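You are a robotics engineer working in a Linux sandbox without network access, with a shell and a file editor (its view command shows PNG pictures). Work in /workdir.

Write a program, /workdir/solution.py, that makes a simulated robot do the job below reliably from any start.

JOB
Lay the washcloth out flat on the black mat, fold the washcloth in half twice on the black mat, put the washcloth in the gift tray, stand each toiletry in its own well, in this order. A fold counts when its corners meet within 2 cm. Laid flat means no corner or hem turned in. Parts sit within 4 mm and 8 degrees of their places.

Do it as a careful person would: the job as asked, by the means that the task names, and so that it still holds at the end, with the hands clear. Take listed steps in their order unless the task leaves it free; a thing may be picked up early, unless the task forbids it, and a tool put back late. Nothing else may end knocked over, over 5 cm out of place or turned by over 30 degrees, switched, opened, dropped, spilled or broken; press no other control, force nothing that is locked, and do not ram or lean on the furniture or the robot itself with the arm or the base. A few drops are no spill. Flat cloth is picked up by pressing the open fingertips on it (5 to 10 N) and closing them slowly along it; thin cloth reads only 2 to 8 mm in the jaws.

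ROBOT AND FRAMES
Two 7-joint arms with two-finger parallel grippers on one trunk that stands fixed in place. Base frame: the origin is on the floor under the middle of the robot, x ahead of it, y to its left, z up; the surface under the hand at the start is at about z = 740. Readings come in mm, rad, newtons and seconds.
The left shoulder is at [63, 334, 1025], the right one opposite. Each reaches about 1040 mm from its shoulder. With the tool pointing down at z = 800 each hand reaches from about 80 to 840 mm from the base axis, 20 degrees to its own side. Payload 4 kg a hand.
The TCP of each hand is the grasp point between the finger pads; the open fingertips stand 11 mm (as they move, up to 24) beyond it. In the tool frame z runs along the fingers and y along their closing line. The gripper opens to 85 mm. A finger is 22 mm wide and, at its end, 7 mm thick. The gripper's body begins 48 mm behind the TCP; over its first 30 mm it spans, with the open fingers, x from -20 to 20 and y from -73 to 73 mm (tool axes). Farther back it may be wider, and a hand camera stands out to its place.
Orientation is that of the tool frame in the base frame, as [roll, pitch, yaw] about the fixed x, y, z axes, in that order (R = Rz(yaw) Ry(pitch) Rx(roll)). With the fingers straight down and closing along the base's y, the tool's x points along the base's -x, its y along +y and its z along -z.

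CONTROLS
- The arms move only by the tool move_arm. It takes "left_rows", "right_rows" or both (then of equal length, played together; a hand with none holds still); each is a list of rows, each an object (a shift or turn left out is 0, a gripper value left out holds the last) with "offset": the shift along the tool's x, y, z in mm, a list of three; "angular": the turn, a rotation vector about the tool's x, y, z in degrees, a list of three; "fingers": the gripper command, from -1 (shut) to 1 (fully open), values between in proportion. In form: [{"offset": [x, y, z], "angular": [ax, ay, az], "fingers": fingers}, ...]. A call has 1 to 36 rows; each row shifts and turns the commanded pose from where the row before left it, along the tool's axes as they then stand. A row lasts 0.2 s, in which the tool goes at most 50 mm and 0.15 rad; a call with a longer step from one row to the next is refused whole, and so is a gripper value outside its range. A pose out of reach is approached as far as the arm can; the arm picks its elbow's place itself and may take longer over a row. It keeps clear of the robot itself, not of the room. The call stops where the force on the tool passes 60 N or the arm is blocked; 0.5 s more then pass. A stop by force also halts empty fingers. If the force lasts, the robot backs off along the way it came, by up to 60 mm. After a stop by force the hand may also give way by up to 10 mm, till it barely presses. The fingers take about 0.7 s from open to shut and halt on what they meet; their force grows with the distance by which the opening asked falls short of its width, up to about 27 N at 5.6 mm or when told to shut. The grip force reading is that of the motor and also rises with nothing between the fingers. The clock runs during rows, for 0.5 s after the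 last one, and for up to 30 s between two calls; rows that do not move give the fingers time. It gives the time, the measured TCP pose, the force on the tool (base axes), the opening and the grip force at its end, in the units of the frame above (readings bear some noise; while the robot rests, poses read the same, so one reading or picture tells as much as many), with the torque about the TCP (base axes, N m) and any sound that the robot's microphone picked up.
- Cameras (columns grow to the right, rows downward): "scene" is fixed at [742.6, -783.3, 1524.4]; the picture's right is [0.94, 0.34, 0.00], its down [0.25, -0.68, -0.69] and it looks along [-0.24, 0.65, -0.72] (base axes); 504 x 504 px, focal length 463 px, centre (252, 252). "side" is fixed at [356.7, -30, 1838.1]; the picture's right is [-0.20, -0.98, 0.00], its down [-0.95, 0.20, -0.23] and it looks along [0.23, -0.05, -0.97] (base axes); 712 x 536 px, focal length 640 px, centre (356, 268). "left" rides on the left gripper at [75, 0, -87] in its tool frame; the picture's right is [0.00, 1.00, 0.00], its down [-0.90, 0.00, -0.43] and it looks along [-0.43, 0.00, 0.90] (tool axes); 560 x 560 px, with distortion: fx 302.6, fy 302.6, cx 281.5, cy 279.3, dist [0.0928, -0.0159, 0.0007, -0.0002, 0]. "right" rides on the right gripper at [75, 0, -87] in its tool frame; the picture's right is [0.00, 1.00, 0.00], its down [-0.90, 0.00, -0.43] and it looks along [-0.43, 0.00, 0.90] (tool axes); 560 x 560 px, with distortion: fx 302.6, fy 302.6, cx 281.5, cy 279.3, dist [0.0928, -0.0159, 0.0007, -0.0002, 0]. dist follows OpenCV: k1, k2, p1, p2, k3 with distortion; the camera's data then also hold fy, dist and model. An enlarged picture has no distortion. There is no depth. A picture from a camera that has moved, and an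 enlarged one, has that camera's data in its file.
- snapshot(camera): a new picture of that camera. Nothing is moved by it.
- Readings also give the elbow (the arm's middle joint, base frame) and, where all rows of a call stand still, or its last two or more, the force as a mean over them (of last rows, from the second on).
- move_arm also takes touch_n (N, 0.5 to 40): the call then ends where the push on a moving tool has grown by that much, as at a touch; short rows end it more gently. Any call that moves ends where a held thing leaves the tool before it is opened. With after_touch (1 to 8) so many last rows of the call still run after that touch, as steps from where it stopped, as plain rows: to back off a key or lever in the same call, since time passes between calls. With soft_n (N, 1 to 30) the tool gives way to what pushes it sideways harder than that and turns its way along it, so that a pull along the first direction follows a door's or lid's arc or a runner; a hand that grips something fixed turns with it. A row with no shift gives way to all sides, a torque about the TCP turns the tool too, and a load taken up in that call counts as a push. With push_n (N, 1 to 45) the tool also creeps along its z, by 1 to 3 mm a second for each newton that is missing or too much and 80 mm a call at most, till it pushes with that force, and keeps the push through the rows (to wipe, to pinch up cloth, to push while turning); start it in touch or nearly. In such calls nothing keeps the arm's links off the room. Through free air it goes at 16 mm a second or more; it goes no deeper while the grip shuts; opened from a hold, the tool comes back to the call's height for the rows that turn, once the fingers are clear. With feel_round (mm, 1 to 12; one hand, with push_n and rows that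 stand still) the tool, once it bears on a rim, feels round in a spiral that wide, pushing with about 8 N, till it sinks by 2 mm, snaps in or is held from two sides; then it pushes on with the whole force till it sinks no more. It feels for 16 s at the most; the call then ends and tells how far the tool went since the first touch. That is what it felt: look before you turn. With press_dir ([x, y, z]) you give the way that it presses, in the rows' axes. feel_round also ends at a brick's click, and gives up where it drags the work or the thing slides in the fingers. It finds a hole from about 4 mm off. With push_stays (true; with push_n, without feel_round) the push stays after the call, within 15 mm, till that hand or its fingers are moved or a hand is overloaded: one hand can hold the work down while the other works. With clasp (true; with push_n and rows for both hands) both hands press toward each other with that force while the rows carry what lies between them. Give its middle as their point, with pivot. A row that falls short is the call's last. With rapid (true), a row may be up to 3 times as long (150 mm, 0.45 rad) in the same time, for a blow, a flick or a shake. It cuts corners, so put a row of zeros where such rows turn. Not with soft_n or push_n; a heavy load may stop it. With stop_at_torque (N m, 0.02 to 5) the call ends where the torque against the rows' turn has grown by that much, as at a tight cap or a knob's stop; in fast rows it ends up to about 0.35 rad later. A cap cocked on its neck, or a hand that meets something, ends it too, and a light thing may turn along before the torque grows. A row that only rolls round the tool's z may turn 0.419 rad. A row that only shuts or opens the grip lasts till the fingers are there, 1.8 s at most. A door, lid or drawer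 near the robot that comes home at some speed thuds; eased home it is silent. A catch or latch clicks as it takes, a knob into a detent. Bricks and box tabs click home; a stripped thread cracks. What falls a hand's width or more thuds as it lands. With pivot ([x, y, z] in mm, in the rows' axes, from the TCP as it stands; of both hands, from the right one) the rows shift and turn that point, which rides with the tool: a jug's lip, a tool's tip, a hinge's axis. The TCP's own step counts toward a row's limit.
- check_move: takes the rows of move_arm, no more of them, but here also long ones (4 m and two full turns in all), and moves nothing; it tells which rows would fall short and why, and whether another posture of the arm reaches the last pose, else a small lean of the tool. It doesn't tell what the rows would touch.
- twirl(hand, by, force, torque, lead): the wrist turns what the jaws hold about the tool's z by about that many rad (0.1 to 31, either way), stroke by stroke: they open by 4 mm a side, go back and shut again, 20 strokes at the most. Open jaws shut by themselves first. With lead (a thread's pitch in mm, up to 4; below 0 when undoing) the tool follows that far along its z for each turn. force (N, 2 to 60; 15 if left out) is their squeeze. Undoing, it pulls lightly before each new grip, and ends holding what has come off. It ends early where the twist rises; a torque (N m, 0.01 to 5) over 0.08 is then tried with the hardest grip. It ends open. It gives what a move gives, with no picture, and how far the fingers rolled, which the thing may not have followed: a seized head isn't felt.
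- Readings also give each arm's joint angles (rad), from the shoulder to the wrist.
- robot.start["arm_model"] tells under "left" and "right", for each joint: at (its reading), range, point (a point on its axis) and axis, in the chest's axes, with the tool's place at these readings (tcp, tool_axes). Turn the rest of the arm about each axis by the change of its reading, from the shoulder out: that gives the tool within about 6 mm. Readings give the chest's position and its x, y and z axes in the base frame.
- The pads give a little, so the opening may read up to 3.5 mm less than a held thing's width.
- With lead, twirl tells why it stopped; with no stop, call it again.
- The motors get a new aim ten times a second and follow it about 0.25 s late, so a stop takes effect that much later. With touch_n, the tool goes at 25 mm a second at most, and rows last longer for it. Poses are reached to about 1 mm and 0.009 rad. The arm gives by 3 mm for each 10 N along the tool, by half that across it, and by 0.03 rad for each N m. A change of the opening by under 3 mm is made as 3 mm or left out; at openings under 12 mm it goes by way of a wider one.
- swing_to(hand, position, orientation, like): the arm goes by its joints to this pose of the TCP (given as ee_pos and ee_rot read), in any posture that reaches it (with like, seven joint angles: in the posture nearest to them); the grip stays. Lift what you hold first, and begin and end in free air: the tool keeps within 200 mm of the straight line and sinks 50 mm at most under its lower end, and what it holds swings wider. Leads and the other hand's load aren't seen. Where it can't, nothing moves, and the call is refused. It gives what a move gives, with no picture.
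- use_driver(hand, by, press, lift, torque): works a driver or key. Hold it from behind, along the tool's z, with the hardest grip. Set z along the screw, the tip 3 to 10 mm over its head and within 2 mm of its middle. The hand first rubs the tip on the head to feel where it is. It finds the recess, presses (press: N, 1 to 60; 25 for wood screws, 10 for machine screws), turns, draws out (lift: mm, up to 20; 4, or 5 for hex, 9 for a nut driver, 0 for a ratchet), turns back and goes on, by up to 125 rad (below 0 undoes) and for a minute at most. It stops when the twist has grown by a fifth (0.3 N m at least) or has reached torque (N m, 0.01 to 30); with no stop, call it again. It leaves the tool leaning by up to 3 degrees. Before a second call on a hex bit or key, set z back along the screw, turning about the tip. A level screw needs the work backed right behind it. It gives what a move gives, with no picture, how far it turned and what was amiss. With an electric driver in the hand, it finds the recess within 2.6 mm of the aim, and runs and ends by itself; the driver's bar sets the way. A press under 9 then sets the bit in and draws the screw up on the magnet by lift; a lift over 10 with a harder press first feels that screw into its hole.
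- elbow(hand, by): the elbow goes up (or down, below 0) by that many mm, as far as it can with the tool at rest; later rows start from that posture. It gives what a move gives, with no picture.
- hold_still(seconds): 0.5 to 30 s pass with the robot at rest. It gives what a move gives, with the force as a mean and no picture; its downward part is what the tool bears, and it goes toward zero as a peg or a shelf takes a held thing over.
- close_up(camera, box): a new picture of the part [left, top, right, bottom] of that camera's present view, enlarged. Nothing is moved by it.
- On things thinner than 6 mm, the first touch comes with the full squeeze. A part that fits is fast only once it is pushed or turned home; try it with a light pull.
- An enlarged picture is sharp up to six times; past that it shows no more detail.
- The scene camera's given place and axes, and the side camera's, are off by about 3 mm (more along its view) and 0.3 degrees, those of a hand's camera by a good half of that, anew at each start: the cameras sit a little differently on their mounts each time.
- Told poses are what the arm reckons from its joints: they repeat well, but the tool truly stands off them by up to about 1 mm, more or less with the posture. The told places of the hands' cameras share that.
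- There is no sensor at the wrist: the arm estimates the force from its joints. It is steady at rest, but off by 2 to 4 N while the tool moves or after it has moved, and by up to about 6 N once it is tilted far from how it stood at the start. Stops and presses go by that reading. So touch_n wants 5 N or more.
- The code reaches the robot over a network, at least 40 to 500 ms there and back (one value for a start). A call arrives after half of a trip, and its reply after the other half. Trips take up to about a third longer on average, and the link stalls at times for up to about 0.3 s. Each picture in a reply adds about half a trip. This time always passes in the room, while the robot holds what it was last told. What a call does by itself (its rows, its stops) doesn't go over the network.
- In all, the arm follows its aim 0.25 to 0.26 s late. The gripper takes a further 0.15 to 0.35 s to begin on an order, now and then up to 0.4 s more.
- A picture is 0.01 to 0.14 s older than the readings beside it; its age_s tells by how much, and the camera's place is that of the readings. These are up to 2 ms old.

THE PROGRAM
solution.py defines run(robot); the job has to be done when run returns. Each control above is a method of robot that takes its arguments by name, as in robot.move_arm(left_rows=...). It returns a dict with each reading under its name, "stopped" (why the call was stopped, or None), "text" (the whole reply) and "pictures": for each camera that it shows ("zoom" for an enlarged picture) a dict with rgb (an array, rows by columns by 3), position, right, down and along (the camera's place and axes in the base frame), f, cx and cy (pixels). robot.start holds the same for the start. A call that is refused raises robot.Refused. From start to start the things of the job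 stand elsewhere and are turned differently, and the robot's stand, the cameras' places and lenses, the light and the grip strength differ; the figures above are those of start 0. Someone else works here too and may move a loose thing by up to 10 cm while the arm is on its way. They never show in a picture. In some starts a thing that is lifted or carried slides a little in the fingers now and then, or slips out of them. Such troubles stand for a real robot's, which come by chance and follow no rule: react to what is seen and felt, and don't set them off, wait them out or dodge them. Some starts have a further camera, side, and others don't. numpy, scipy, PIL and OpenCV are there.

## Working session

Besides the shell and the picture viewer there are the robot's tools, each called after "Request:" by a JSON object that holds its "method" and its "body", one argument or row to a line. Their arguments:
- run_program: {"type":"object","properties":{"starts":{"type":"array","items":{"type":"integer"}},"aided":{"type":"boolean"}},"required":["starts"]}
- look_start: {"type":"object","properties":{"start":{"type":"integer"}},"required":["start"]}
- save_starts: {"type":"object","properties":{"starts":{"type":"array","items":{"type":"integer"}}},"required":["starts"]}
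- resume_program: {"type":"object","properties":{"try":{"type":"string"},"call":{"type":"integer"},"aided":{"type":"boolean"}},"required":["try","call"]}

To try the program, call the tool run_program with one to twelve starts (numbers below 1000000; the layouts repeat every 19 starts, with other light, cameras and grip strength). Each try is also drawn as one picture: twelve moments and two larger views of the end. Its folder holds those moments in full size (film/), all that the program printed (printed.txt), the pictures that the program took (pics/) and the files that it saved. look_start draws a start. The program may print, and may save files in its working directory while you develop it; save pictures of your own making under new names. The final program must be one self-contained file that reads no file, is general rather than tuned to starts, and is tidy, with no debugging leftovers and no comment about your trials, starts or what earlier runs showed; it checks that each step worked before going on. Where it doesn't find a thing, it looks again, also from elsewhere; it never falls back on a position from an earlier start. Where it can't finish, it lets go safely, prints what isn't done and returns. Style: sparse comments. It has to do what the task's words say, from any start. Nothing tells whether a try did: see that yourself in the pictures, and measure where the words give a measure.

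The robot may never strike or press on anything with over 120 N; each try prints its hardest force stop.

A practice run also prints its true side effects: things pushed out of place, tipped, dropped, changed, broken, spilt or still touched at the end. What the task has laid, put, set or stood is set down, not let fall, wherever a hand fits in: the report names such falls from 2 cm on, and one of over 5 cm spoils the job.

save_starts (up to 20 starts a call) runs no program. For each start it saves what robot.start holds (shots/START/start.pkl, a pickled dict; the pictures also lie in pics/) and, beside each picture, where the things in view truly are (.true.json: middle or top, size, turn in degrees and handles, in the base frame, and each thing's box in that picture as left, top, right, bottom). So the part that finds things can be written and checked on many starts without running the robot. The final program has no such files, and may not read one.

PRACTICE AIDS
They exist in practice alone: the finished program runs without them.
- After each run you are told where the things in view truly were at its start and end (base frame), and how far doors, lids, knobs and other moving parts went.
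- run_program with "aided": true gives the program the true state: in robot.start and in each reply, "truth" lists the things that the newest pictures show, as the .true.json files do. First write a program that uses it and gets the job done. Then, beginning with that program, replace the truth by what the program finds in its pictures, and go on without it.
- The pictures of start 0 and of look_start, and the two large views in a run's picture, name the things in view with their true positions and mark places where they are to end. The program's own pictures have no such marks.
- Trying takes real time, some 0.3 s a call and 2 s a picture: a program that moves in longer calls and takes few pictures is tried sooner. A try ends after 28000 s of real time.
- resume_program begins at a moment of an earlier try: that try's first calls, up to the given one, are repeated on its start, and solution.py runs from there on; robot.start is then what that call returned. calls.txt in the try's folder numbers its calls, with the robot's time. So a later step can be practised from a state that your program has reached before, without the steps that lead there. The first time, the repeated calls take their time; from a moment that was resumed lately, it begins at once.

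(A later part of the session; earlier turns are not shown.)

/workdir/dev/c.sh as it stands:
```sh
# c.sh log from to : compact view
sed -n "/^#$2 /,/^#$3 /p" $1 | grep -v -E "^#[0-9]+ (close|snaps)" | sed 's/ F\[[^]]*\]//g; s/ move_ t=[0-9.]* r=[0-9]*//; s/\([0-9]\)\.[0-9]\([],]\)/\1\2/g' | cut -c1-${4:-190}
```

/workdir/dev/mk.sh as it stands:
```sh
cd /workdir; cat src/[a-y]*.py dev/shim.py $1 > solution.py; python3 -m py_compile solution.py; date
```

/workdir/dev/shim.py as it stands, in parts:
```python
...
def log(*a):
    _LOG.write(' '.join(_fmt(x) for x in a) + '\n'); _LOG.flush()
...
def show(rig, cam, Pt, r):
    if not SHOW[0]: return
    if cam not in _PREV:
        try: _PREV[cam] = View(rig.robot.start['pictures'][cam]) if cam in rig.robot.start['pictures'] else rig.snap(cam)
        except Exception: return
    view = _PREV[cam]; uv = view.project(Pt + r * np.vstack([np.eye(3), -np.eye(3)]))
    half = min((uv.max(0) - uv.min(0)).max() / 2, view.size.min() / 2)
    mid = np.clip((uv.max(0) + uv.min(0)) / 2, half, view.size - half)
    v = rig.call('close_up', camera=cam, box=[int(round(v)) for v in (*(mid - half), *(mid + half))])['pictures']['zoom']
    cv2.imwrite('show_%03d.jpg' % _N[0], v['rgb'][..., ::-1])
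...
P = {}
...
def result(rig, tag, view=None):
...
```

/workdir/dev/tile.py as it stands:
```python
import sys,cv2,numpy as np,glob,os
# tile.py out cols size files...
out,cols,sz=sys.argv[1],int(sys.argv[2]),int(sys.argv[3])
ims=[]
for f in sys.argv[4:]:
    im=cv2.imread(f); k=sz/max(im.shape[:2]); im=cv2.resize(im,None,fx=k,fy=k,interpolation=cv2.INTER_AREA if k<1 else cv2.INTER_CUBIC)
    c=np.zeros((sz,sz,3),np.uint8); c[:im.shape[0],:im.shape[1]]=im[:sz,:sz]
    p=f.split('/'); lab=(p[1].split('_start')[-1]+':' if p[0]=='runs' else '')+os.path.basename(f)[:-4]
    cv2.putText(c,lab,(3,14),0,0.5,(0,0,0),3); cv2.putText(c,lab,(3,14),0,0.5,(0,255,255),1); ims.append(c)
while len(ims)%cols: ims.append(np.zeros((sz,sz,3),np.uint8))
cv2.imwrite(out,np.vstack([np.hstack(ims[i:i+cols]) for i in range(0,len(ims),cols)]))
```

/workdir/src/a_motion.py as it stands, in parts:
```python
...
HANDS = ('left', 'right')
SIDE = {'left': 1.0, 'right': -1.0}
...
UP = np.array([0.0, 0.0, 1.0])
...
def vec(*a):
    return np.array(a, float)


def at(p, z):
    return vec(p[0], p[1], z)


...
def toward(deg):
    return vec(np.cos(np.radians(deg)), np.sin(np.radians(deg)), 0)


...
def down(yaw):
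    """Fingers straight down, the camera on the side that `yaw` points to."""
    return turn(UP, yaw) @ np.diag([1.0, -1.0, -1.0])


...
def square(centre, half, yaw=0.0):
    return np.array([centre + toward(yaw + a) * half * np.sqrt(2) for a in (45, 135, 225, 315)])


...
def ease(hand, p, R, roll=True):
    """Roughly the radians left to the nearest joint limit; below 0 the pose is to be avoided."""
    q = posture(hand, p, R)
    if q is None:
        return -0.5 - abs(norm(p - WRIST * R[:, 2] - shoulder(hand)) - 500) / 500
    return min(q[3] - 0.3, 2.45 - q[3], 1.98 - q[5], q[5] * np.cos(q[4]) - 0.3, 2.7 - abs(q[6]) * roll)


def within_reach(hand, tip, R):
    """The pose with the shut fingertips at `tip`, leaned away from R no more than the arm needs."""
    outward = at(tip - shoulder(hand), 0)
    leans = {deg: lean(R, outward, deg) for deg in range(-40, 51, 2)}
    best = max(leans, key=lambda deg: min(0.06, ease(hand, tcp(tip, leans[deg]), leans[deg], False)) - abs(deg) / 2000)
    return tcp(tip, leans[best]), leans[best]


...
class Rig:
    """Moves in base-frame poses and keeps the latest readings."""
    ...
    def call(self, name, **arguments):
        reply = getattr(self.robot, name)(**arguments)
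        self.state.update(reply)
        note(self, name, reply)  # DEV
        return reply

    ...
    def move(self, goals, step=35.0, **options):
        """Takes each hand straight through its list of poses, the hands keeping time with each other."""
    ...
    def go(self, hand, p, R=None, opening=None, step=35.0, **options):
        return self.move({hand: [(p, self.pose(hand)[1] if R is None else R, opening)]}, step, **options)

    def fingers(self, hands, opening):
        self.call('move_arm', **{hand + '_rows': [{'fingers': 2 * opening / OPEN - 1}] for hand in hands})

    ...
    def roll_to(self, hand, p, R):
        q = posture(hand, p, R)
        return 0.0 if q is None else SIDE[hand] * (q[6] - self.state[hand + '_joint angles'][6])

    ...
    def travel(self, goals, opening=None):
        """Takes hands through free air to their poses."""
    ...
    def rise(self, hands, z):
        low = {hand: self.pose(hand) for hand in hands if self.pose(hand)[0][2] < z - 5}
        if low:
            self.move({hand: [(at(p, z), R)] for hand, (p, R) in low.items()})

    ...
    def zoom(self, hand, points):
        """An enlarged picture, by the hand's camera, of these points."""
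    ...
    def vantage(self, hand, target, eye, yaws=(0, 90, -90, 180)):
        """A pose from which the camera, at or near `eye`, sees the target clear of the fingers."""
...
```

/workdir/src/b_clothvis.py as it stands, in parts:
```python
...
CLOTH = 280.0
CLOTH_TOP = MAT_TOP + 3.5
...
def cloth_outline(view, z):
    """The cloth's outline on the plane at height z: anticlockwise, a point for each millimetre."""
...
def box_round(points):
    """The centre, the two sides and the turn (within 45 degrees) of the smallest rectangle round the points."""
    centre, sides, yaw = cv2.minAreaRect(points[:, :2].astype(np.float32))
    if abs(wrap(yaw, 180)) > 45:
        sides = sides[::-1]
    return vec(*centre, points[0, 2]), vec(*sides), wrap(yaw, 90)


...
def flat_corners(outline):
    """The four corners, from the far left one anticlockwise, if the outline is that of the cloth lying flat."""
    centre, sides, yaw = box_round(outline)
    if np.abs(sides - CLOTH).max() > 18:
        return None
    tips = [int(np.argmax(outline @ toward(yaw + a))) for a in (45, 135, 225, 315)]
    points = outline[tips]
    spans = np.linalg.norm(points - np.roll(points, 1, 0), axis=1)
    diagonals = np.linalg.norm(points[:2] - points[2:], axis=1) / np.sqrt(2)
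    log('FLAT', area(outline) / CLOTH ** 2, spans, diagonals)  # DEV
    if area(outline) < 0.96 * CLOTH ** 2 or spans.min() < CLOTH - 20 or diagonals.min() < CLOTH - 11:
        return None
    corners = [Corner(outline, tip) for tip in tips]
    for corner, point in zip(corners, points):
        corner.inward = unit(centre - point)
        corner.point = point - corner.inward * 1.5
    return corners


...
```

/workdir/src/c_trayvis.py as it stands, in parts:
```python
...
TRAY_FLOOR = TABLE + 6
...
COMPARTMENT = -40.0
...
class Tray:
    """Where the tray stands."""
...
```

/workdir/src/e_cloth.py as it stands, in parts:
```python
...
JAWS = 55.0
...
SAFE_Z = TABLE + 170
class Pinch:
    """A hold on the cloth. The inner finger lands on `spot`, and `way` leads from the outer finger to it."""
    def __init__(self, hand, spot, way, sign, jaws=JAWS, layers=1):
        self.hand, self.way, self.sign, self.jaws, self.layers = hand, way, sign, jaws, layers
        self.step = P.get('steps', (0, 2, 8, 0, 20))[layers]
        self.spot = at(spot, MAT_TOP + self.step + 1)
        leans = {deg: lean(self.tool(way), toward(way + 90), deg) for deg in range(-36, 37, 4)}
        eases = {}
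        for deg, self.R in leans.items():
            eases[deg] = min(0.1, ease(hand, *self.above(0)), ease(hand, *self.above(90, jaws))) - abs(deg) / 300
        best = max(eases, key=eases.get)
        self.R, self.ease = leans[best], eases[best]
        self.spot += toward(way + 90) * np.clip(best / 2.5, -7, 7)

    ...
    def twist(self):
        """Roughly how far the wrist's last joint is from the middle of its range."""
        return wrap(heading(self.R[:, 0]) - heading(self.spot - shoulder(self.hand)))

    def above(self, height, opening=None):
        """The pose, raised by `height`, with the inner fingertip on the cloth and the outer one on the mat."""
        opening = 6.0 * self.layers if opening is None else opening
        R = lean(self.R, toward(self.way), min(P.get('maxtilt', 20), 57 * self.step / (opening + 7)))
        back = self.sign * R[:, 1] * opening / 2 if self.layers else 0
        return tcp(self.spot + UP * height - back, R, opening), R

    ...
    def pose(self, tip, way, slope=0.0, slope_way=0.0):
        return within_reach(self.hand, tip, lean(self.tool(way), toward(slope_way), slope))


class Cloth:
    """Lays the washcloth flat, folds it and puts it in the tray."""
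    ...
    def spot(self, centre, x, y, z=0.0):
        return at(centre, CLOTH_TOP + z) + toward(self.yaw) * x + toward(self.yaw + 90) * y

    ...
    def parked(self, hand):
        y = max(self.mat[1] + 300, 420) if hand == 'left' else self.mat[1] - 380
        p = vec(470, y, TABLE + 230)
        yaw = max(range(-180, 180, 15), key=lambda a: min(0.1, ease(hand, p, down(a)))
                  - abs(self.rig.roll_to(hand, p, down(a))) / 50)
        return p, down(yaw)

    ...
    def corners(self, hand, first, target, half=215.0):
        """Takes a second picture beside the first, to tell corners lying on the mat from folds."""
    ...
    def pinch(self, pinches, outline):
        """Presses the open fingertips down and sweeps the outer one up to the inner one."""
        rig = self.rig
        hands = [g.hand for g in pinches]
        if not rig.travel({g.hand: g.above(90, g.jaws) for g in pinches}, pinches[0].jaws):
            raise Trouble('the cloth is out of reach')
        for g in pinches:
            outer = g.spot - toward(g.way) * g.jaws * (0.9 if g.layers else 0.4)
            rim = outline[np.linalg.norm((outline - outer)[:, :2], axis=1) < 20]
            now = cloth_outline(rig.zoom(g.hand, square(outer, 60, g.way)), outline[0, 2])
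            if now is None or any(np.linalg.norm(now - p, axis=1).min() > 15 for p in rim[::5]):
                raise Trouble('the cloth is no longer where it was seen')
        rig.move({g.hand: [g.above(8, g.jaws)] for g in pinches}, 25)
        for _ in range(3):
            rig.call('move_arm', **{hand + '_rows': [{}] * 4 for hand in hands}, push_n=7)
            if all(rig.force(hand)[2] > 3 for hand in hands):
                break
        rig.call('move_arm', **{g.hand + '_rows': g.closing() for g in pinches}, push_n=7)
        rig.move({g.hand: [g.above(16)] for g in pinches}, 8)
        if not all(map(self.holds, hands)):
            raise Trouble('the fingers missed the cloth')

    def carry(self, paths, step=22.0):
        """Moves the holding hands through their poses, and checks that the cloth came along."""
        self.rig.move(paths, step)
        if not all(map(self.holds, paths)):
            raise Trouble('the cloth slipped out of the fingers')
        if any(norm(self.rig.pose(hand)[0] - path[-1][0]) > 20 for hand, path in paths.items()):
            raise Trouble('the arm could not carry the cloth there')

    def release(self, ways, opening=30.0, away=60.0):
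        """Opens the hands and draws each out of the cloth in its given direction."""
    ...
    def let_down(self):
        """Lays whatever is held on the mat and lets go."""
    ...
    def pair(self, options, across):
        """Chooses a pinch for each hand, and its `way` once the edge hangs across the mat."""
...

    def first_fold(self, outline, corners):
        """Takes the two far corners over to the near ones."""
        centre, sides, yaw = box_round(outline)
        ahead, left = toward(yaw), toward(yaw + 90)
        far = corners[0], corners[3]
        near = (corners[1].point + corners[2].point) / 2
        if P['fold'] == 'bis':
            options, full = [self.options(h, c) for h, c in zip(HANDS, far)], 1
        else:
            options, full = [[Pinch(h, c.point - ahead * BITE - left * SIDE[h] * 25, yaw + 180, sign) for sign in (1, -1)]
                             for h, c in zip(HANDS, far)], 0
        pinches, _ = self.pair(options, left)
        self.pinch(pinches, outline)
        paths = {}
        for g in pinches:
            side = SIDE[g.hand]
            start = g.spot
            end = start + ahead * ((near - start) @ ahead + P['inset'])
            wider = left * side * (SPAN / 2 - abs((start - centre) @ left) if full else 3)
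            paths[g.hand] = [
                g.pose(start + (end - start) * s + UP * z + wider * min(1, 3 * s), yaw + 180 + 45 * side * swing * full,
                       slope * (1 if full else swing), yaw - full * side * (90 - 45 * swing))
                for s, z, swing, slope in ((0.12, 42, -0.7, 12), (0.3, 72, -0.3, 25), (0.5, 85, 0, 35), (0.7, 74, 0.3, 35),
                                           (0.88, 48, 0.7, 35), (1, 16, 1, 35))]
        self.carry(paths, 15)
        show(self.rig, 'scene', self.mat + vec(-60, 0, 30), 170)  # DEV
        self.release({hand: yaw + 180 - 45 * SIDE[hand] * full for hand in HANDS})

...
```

```bash
cd /workdir && tail -3 runs/017_start12/calls.txt | cut -c1-150; python3 - <<'EOF'
p='src/e_cloth.py'; s=open(p).read()
s=s.replace("""        self.step = P.get('steps', (0, 2, 8, 0, 20))[layers]""","""        self.step = P.get('steps', (0, 2, 8, 0, 17))[layers]""")
s=s.replace("""        rig.move({g.hand: [g.above(8, g.jaws)] for g in pinches}, 25)
""","""        rig.move({g.hand: [g.above(40, g.jaws)] for g in pinches}, 25)
        rig.move({g.hand: [g.above(5, g.jaws)] for g in pinches}, touch_n=6)
""")
s=s[:s.index("    def first_fold(")]+'''    def smooth(self, corners, yaw):
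        """Strokes the two near corners outward, which takes the slack and the curl out of them."""
        rig = self.rig
        marks = {}
        for hand, corner in zip(HANDS, corners[1:3]):
            tip = corner.point + corner.inward * 24
            marks[hand] = tip, min((down(yaw + a) for a in (0, 180)), key=lambda R: abs(rig.roll_to(hand, tip, R)) - 9 * min(0, ease(hand, tip, R)))
        rig.travel({hand: within_reach(hand, tip + UP * 80, R) for hand, (tip, R) in marks.items()}, 0)
        rig.move({hand: [within_reach(hand, tip + UP * 6, R)] for hand, (tip, R) in marks.items()}, 25)
        rig.call('move_arm', left_rows=[{}] * 5, right_rows=[{}] * 5, push_n=5)
        rig.move({hand: [(rig.pose(hand)[0] + toward(yaw + 122 * SIDE[hand]) * 22, rig.pose(hand)[1])] for hand in HANDS},
                 3, push_n=5)
        rig.rise(HANDS, SAFE_Z)

    def first_fold(self, outline, corners):
        """Takes the two far corners over to the near ones."""
        yaw = box_round(outline)[2]
        ahead, left = toward(yaw), toward(yaw + 90)
        options = [[Pinch(hand, corner.point - ahead * (P['jaws1'] - 6) - left * SIDE[hand] * P['side1'], yaw + 180, sign, P['jaws1']) for sign in (1, -1)]
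                   for hand, corner in zip(HANDS, corners[::3])]
        pinches, _ = self.pair(options, left)
        self.pinch(pinches, outline)
        paths = {}
        for g, corner in zip(pinches, corners[1:3]):
            end = corner.point + ahead * P['inset'] + left * (P['y1'][g.hand == 'right'] - SIDE[g.hand] * P['side1'])
            paths[g.hand] = [
                g.pose(g.spot + at(end - g.mark, 0) * s + UP * z, yaw + 180, slope, yaw)
                for s, z, slope in ((0.12, 42, -8), (0.3, 72, -8), (0.5, 85, 0), (0.7, 74, 10), (0.88, 48, 25), (1, 16, 35))]
        self.carry(paths, 15)
        show(self.rig, 'scene', corners[2].point + vec(40, 30, 20), 70)  # DEV
        self.release({hand: yaw + 180 for hand in HANDS})

    def easiest(self, hand, spot, way, jaws=JAWS, layers=1):
        return max((Pinch(hand, spot, way, sign, jaws, layers) for sign in (1, -1)),
                   key=lambda g: g.ease - abs(g.twist()) / 3000)

    def second_fold(self, outline):
        """Takes the right end of the doubled cloth over to its left end."""
        centre, sides, yaw = box_round(outline)
        left = toward(yaw + 90)
        bite = P['jaws2'] - 7
        g = self.easiest('left', centre - left * (sides[1] / 2 - bite) + toward(yaw) * P['x2'], yaw + 90, P['jaws2'], 2)
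        self.pinch([g], outline)
        span = left * (sides[1] - 2 * bite + P['over2'])
        path = [g.pose(g.spot + span * s + UP * z, yaw + 90, slope, yaw - 90)
                for s, z, slope in ((0.12, 38, -20), (0.3, 62, -10), (0.5, 74, 0), (0.7, 68, 15), (0.88, 48, 28), (1, 22, 35))]
        self.carry({'left': path}, 15)
        show(self.rig, 'scene', centre + vec(0, 60, 30), 110)  # DEV
        self.release({'left': yaw + 90}, 40, 75)

    def put_in(self, outline, tray):
        """Takes the folded cloth by its last crease and trails it into the tray."""
        rig = self.rig
        centre, sides, yaw = box_round(outline)
        bite = P['bite3']
        length = sides[1] - bite
        g = self.easiest('right', centre - toward(yaw + 90) * (sides[1] / 2 - bite) + toward(yaw) * P['x3'], yaw + 90, bite + 12, 4)
        rig.travel({'left': self.parked('left')})
        self.pinch([g], outline)
        show(rig, 'scene', centre + UP * 20, 100); result(rig, 'pinched')  # DEV
        tilt = P['maxtilt']
        self.carry({'right': [g.pose(g.spot + toward(g.way) * length * a + UP * (length * b + c), g.way, tilt, g.way)
                              for a, b, c in ((0.05, 0.5, 0), (0.15, 0.9, 0), (0.15, 1, 45))]}, 15)
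        show(rig, 'scene', centre + UP * 80, 110); result(rig, 'air')  # DEV
        way = tray.yaw + 90
        end = tray.spot(COMPARTMENT + P['x3'], bite - sides[1] / 2, TRAY_FLOOR + g.step + 1)
        path = [g.pose(end + toward(way) * y + UP * z, way, tilt, way) for y, z in P['landing'](length)]
        self.carry({'right': path[:3]}, 15)
        show(rig, 'scene', end + vec(0, 40, 30), 130)  # DEV
        self.carry({'right': path[3:]}, 10)
        show(rig, 'scene', end + vec(0, 30, 10), 120); result(rig, 'down')  # DEV
        rig.fingers(['right'], P['open3'])
        rig.go('right', rig.pose('right')[0] + UP * 50 - toward(way) * 12, step=8)
        rig.rise(['right'], SAFE_Z)
'''
s=s.replace("""        self.spot += toward(way + 90) * np.clip(best / 2.5, -7, 7)""","""        self.mark, self.spot = self.spot, self.spot + toward(way + 90) * np.clip(best / 2.5, -7, 7)""")
open(p,'w').write(s)
p='src/b_clothvis.py'; s=open(p).read()
s=s.replace("0.96 * CLOTH ** 2 or spans.min() < CLOTH - 20 or diagonals.min() < CLOTH - 11","0.92 * CLOTH ** 2 or spans.min() < CLOTH - 32 or diagonals.min() < CLOTH - 19")
open(p,'w').write(s)
EOF
cat > dev/e13.py <<'EOF'
P.update(jaws1=55, side1=25, inset=48, y1=(7, 12), jaws2=65, x2=-5, over2=10, bite3=45, x3=0, maxtilt=20, open3=36,
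         landing=lambda L: ((110, L + 45), (100, L + 15), (75, L * .8), (35, L * .55), (8, L * .25), (0, 8)))
def run(robot):
    rig = Rig(robot); cl = Cloth(rig); cl.mat = vec(501, 230, 742); cl.yaw = 0.0; tray = Tray(476, -90, 0)
    try:
        view = cl.view('left'); outline = cloth_outline(view, CLOTH_TOP)
        cl.first_fold(outline, flat_corners(outline))
        view = cl.view('left'); result(rig, 'f1', view)
        cl.second_fold(cloth_outline(view, 752))
        view = cl.view('left'); result(rig, 'f2', view)
        cl.put_in(cloth_outline(view, 756), tray)
    except Trouble as t:
        log('TROUBLE', t); cl.let_down()
    G = tray.spot(COMPARTMENT, 0, 750)
    rig.travel({'right': rig.vantage('right', G, G + vec(-60, 60, 300))}, 85)
    result(rig, 'in', rig.zoom('right', square(G, 120)))
EOF
sh dev/mk.sh dev/e13.py
cat > dev/r.sh <<'EOF'
# r.sh [n] : results of the last n tries, and a sheet of their pictures
cd /workdir; fs=""
for d in $(ls -d runs/* | tail -${1:-1}); do echo $d; grep -E "PARAM|RESULT|TROUBLE|>>" $d/log.txt | grep -v -i "touch" | sed 's/\.00//g; s/RESULT //; s/, 752.0//' | cut -c1-170; fs="$fs $(ls -tr $d/*.jpg)"; done
python3 dev/tile.py dev/v.png ${2:-5} ${3:-320} $fs; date
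EOF
```

```text
54 97.2 s move_arm
55 99.2 s move_arm
56 99.5 s close_up
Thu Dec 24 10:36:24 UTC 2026
```

Request:
{"method": "resume_program", "body": {
  "try": "017_start12",
  "call": 49,
  "aided": true
}}

```text
start 12: the program ran to its end; ended at 188 s after 54 calls; force stops 0; side effects: none; picture: runs/018_start12/film.png
truly, at the start (base frame, mm): washcloth middle [496.0, 231.0, 766.0], its own corners [[491.0, 296.0, 749.0], [452.0, 204.0, 745.0], [568.0, 100.0, 745.0], [510.0, 297.0, 745.0]], 30% lying open; gift tray top [436.0, -90.0, 746.0], turned -90.0 degrees; toner bottle middle [654.0, -234.0, 785.0], turned -76.0 degrees; cream jar middle [342.0, -345.0, 760.0], turned 162.0 degrees; soap carton middle [365.0, -278.0, 765.0], turned 175.0 degrees; serum bottle middle [483.0, -346.0, 778.0], turned -171.0 degrees; balm stick middle [704.0, -277.0, 771.0], turned -173.0 degrees; purple colour pan middle [446.0, -420.0, 744.0], turned -103.0 degrees; pink colour pan middle [366.0, -420.0, 744.0], turned -96.0 degrees; gold grid middle [596.0, -405.0, 744.0], turned -87.0 degrees; cream colour pan middle [486.0, -485.0, 744.0], turned -81.0 degrees; blue colour pan middle [426.0, -485.0, 744.0], turned -103.0 degrees; gift tray middle [476.0, -90.0, 758.0], turned -90.0 degrees; brown colour pan middle [366.0, -485.0, 744.0], turned -93.0 degrees; palette lid middle [631.0, -620.0, 839.0], turned to 112.0 degrees (shut 0.0, open 112.0); leaflet middle [810.0, 90.0, 873.0], turned -103.0 degrees
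truly, at the end (base frame, mm): washcloth middle [437.0, -91.0, 762.0], its own corners [[362.0, -48.0, 749.0], [370.0, -14.0, 749.0], [368.0, -38.0, 757.0], [380.0, -64.0, 749.0]], 27% lying open; black mat top [501.0, 230.0, 742.0], turned -90.0 degrees; gift tray top [436.0, -90.0, 746.0], turned -90.0 degrees; toner bottle middle [654.0, -234.0, 785.0], turned -76.0 degrees; cream jar middle [342.0, -345.0, 760.0], turned 162.0 degrees; soap carton middle [365.0, -278.0, 765.0], turned 175.0 degrees; serum bottle middle [483.0, -346.0, 778.0], turned -171.0 degrees; balm stick middle [704.0, -277.0, 771.0], turned -173.0 degrees; gift tray middle [476.0, -90.0, 758.0], turned -90.0 degrees; pink colour pan middle [366.0, -420.0, 744.0], turned -96.0 degrees; purple colour pan middle [446.0, -420.0, 744.0], turned -103.0 degrees; gold grid middle [596.0, -405.0, 744.0], turned -87.0 degrees; brown colour pan middle [366.0, -485.0, 744.0], turned -93.0 degrees; blue colour pan middle [426.0, -485.0, 744.0], turned -103.0 degrees; cream colour pan middle [486.0, -485.0, 744.0], turned -81.0 degrees
truly, parts that move: palette lid turns from 0 (shut) to 112 (open) degrees: 112 at the start, 112 to 112 on the way, 112 at the end
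```

```bash
cd /workdir && sh dev/r.sh 1 5 330
```

```text
runs/018_start12
f1 #19  0-3[-9,7,16] 1-2[-9,8,10] open 0.51 top 761 (428, 226, 749) ([427.1, 225.2], [143.4, 286.3], 8.05)
f2 #34 maxxy 20 max3 24 [[-10,3,6],[-3,20,13],[5,3,18]] open 0.28 top 779 (419, 301, 755) ([416.5, 301.8], [147.8, 154.1], 6.03)
pinched #43 maxxy 18 max3 22 [[-10,3,5],[-4,18,13],[2,0,18]] open 0.24 top 794 (419, 295, 761) 
air #45 maxxy 49 max3 61 [[19,-33,0],[9,-10,1],[-3,11,37]] open 0.13 top 938 (416, 292, 873) 
down #49 maxxy 50 max3 50 [[9,34,0],[17,-16,0],[6,8,9]] open 0.24 top 796 (437, -88, 764) 
in #54 maxxy 50 max3 50 [[8,34,0],[18,-16,0],[6,10,8]] open 0.27 top 786 (437, -91, 762) ([442.4, -94.0], [152.1, 160.3], 2.55)
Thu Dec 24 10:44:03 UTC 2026
```

View /workdir/dev/v.png

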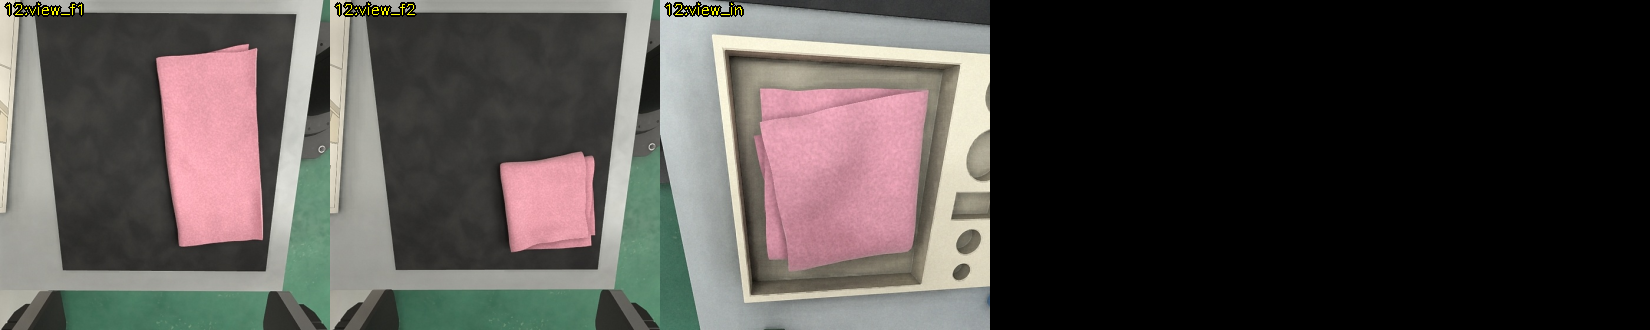

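```bash
cd /workdir && sed -i "s/else rig.snap(cam)/else View(rig.call('snapshot', camera=cam)['pictures'][cam])/" dev/shim.py && sh dev/c.sh runs/018_start12/log.txt 35 53; sed -n '83p' runs/018_start12/calls.txt; ls runs/018_start12/film
```

```text
#35 | L [469,529,968] w85.3 g0
#36 | L [470,530,969] w84.8 g0 | R [424,236,863] w57.2 g0
#38 | R [422,238,811] w57.2 g0
#39 | R [424,237,776] w57.2 g0
#40 | R [424,239,770] w57.5 g2
#41 | R [421,259,774] w15.9 g30 | C 337,353,751 344,370,758 352,351,764 347,350,745 o0.25 top777
#42 | R [422,251,791] w15.7 g28 | C 339,343,750 345,358,758 351,340,763 349,340,745 o0.24 top794
RESULT pinched #43 maxxy 18 max3 22 [[-10,3,5],[-4,18,13],[2,0,18]] open 0.24 top 794 (419.00, 295.00, 761.00) 
#44 | R [419,277,935] w15.1 g28 | C 356,284,808 347,294,806 344,307,843 367,262,808 o0.12 top938
RESULT air #45 maxxy 49 max3 61 [[19,-33,0],[9,-10,1],[-3,11,37]] open 0.13 top 938 (416.00, 292.00, 873.00) 
#46 | R [437,-53,870] w15.1 g28 | C 371,-33,749 368,0,751 367,-6,780 383,-55,749 o0.15 top873
#48 | R [436,-129,794] w15.1 g28 | C 363,-49,749 372,-15,749 369,-41,758 380,-65,749 o0.24 top797
RESULT down #49 maxxy 50 max3 50 [[9,34,0],[17,-16,0],[6,8,9]] open 0.24 top 796 (437.00, -88.00, 764.00) 
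#50 | R [436,-129,794] w36.5 g0 | C 362,-48,749 370,-14,749 369,-38,757 380,-64,749 o0.26 top795
#51 | R [436,-141,844] w36.5 g0
#52 | R [437,-142,909] w36.5 g0
#53 | R [392,-109,971] w85.3 g0
83 149.2 s close_up
00_62s.png
01_73s.png
02_83s.png
03_94s.png
04_105s.png
05_116s.png
06_123s.png
07_140s.png
08_149s.png
09_166s.png
10_176s.png
11_188s.png
```

```bash
cd /workdir && python3 - <<'EOF'
p='src/e_cloth.py'; s=open(p).read()
a=s.index("        tilt = P['maxtilt']"); b=s.index("        rig.fingers(['right'], P['open3'])")
s=s[:a]+'''        self.carry({'right': [g.pose(g.spot + toward(g.way) * y + UP * z, g.way, tilt, g.way) for y, z, tilt in P['lifting']]}, 15)
        show(rig, 'scene', centre + UP * 60, 110); result(rig, 'air')  # DEV
        way = tray.yaw + 90
        end = tray.spot(COMPARTMENT + P['x3'], bite - sides[1] / 2, TRAY_FLOOR + g.step + 1)
        path = [g.pose(end + toward(way) * y + UP * z, way, tilt, way) for y, z, tilt in P['landing']]
        self.carry({'right': path[:2]}, 12)
        show(rig, 'scene', end + vec(0, 60, 30), 130)  # DEV
        self.carry({'right': path[2:]}, 10)
        show(rig, 'scene', end + vec(0, 30, 10), 120)  # DEV
'''+s[b:]
s=s.replace("; result(rig, 'pinched')","")
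open(p,'w').write(s)
EOF
cat > dev/e14.py <<'EOF'
P.update(bite3=45, x3=0, maxtilt=20, open3=36)
P.update(VAR)
def run(robot):
    rig = Rig(robot); cl = Cloth(rig); cl.mat = vec(501, 230, 742); cl.yaw = 0.0; tray = Tray(476, -90, 0)
    try:
        view = cl.view('left')
        cl.put_in(cloth_outline(view, 756), tray)
    except Trouble as t:
        log('TROUBLE', t); cl.let_down()
    G = tray.spot(COMPARTMENT, 0, 750)
    rig.travel({'right': rig.vantage('right', G, G + vec(-60, 60, 300))}, 85)
    result(rig, 'in', rig.zoom('right', square(G, 120)))
EOF
cat > dev/var.sh <<'EOF'
cd /workdir; (echo "VAR = dict($2)"; cat $1) > dev/_e.py; sh dev/mk.sh dev/_e.py >/dev/null
EOF
sh dev/var.sh dev/e14.py "lifting=((0,40,20),(-30,60,25)), landing=((190,55,25),(100,50,25),(40,40,22),(5,25,20),(0,8,20))"
```

```text
(no output)
```

Request:
{"method": "resume_program", "body": {
  "try": "018_start12",
  "call": 83,
  "aided": true
}}

```text
start 12: the program ran to its end; ended at 192 s after 26 calls; force stops 0; side effects: none; picture: runs/019_start12/film.png
truly, at the start (base frame, mm): washcloth middle [496.0, 231.0, 766.0], its own corners [[491.0, 296.0, 749.0], [452.0, 204.0, 745.0], [568.0, 100.0, 745.0], [510.0, 297.0, 745.0]], 30% lying open; gift tray top [436.0, -90.0, 746.0], turned -90.0 degrees; toner bottle middle [654.0, -234.0, 785.0], turned -76.0 degrees; cream jar middle [342.0, -345.0, 760.0], turned 162.0 degrees; soap carton middle [365.0, -278.0, 765.0], turned 175.0 degrees; serum bottle middle [483.0, -346.0, 778.0], turned -171.0 degrees; balm stick middle [704.0, -277.0, 771.0], turned -173.0 degrees; purple colour pan middle [446.0, -420.0, 744.0], turned -103.0 degrees; pink colour pan middle [366.0, -420.0, 744.0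], turned -96.0 degrees; gold grid middle [596.0, -405.0, 744.0], turned -87.0 degrees; cream colour pan middle [486.0, -485.0, 744.0], turned -81.0 degrees; blue colour pan middle [426.0, -485.0, 744.0], turned -103.0 degrees; gift tray middle [476.0, -90.0, 758.0], turned -90.0 degrees; brown colour pan middle [366.0, -485.0, 744.0], turned -93.0 degrees; palette lid middle [631.0, -620.0, 839.0], turned to 112.0 degrees (shut 0.0, open 112.0); leaflet middle [810.0, 90.0, 873.0], turned -103.0 degrees
truly, at the end (base frame, mm): washcloth middle [438.0, -89.0, 760.0], its own corners [[365.0, -29.0, 752.0], [370.0, -13.0, 761.0], [371.0, -35.0, 765.0], [379.0, -32.0, 749.0]], 28% lying open; black mat top [501.0, 230.0, 742.0], turned -90.0 degrees; gift tray top [436.0, -90.0, 746.0], turned -90.0 degrees; toner bottle middle [654.0, -234.0, 785.0], turned -76.0 degrees; cream jar middle [342.0, -345.0, 760.0], turned 162.0 degrees; soap carton middle [365.0, -278.0, 765.0], turned 175.0 degrees; serum bottle middle [483.0, -346.0, 778.0], turned -171.0 degrees; balm stick middle [704.0, -277.0, 771.0], turned -173.0 degrees; gift tray middle [476.0, -90.0, 758.0], turned -90.0 degrees; pink colour pan middle [366.0, -420.0, 744.0], turned -96.0 degrees; purple colour pan middle [446.0, -420.0, 744.0], turned -103.0 degrees; gold grid middle [596.0, -405.0, 744.0], turned -87.0 degrees; brown colour pan middle [366.0, -485.0, 744.0], turned -93.0 degrees; blue colour pan middle [426.0, -485.0, 744.0], turned -103.0 degrees; cream colour pan middle [486.0, -485.0, 744.0], turned -81.0 degrees
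truly, parts that move: palette lid turns from 0 (shut) to 112 (open) degrees: 112 at the start, 112 to 112 on the way, 112 at the end
```

```bash
cd /workdir && sh dev/var.sh dev/e14.py "lifting=((0,50,25),(0,100,40),(0,140,50)), landing=((200,130,50),(100,75,45),(40,45,30),(5,25,22),(0,8,20))"
```

```text
(no output)
```

Request:
{"method": "resume_program", "body": {
  "try": "018_start12",
  "call": 83,
  "aided": true
}}

```text
start 12: the program ran to its end; ended at 192 s after 26 calls; force stops 0; side effects: none; picture: runs/020_start12/film.png
truly, at the start (base frame, mm): washcloth middle [496.0, 231.0, 766.0], its own corners [[491.0, 296.0, 749.0], [452.0, 204.0, 745.0], [568.0, 100.0, 745.0], [510.0, 297.0, 745.0]], 30% lying open; gift tray top [436.0, -90.0, 746.0], turned -90.0 degrees; toner bottle middle [654.0, -234.0, 785.0], turned -76.0 degrees; cream jar middle [342.0, -345.0, 760.0], turned 162.0 degrees; soap carton middle [365.0, -278.0, 765.0], turned 175.0 degrees; serum bottle middle [483.0, -346.0, 778.0], turned -171.0 degrees; balm stick middle [704.0, -277.0, 771.0], turned -173.0 degrees; purple colour pan middle [446.0, -420.0, 744.0], turned -103.0 degrees; pink colour pan middle [366.0, -420.0, 744.0], turned -96.0 degrees; gold grid middle [596.0, -405.0, 744.0], turned -87.0 degrees; cream colour pan middle [486.0, -485.0, 744.0], turned -81.0 degrees; blue colour pan middle [426.0, -485.0, 744.0], turned -103.0 degrees; gift tray middle [476.0, -90.0, 758.0], turned -90.0 degrees; brown colour pan middle [366.0, -485.0, 744.0], turned -93.0 degrees; palette lid middle [631.0, -620.0, 839.0], turned to 112.0 degrees (shut 0.0, open 112.0); leaflet middle [810.0, 90.0, 873.0], turned -103.0 degrees
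truly, at the end (base frame, mm): washcloth middle [436.0, -90.0, 759.0], its own corners [[357.0, -37.0, 752.0], [365.0, -18.0, 761.0], [366.0, -41.0, 765.0], [380.0, -30.0, 749.0]], 28% lying open; black mat top [501.0, 230.0, 742.0], turned -90.0 degrees; gift tray top [436.0, -90.0, 746.0], turned -90.0 degrees; toner bottle middle [654.0, -234.0, 785.0], turned -76.0 degrees; cream jar middle [342.0, -345.0, 760.0], turned 162.0 degrees; soap carton middle [365.0, -278.0, 765.0], turned 175.0 degrees; serum bottle middle [483.0, -346.0, 778.0], turned -171.0 degrees; balm stick middle [704.0, -277.0, 771.0], turned -173.0 degrees; gift tray middle [476.0, -90.0, 758.0], turned -90.0 degrees; pink colour pan middle [366.0, -420.0, 744.0], turned -96.0 degrees; purple colour pan middle [446.0, -420.0, 744.0], turned -103.0 degrees; gold grid middle [596.0, -405.0, 744.0], turned -87.0 degrees; brown colour pan middle [366.0, -485.0, 744.0], turned -93.0 degrees; blue colour pan middle [426.0, -485.0, 744.0], turned -103.0 degrees; cream colour pan middle [486.0, -485.0, 744.0], turned -81.0 degrees
truly, parts that move: palette lid turns from 0 (shut) to 112 (open) degrees: 112 at the start, 112 to 112 on the way, 112 at the end
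```

```bash
cd /workdir && sh dev/r.sh 2 5 330
```

```text
runs/019_start12
air #17 maxxy 22 max3 23 [[-11,3,3],[-8,21,6],[-3,4,16]] open 0.20 top 844 (423, 262, 789) 
in #26 maxxy 22 max3 24 [[-14,3,3],[-9,19,12],[-8,-3,16]] open 0.28 top 780 (438, -89, 760) ([443.2, -92.9], [151.5, 155.8], 0.50)
runs/020_start12
air #17 maxxy 48 max3 66 [[-22,31,7],[-19,22,9],[-25,42,45]] open 0.14 top 927 (415, 278, 863) 
in #26 maxxy 24 max3 24 [[-23,-7,3],[-15,12,12],[-14,-11,16]] open 0.28 top 780 (436, -90, 759) ([440.4, -93.5], [153.9, 154.7], 3.90)
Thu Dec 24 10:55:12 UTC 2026
```

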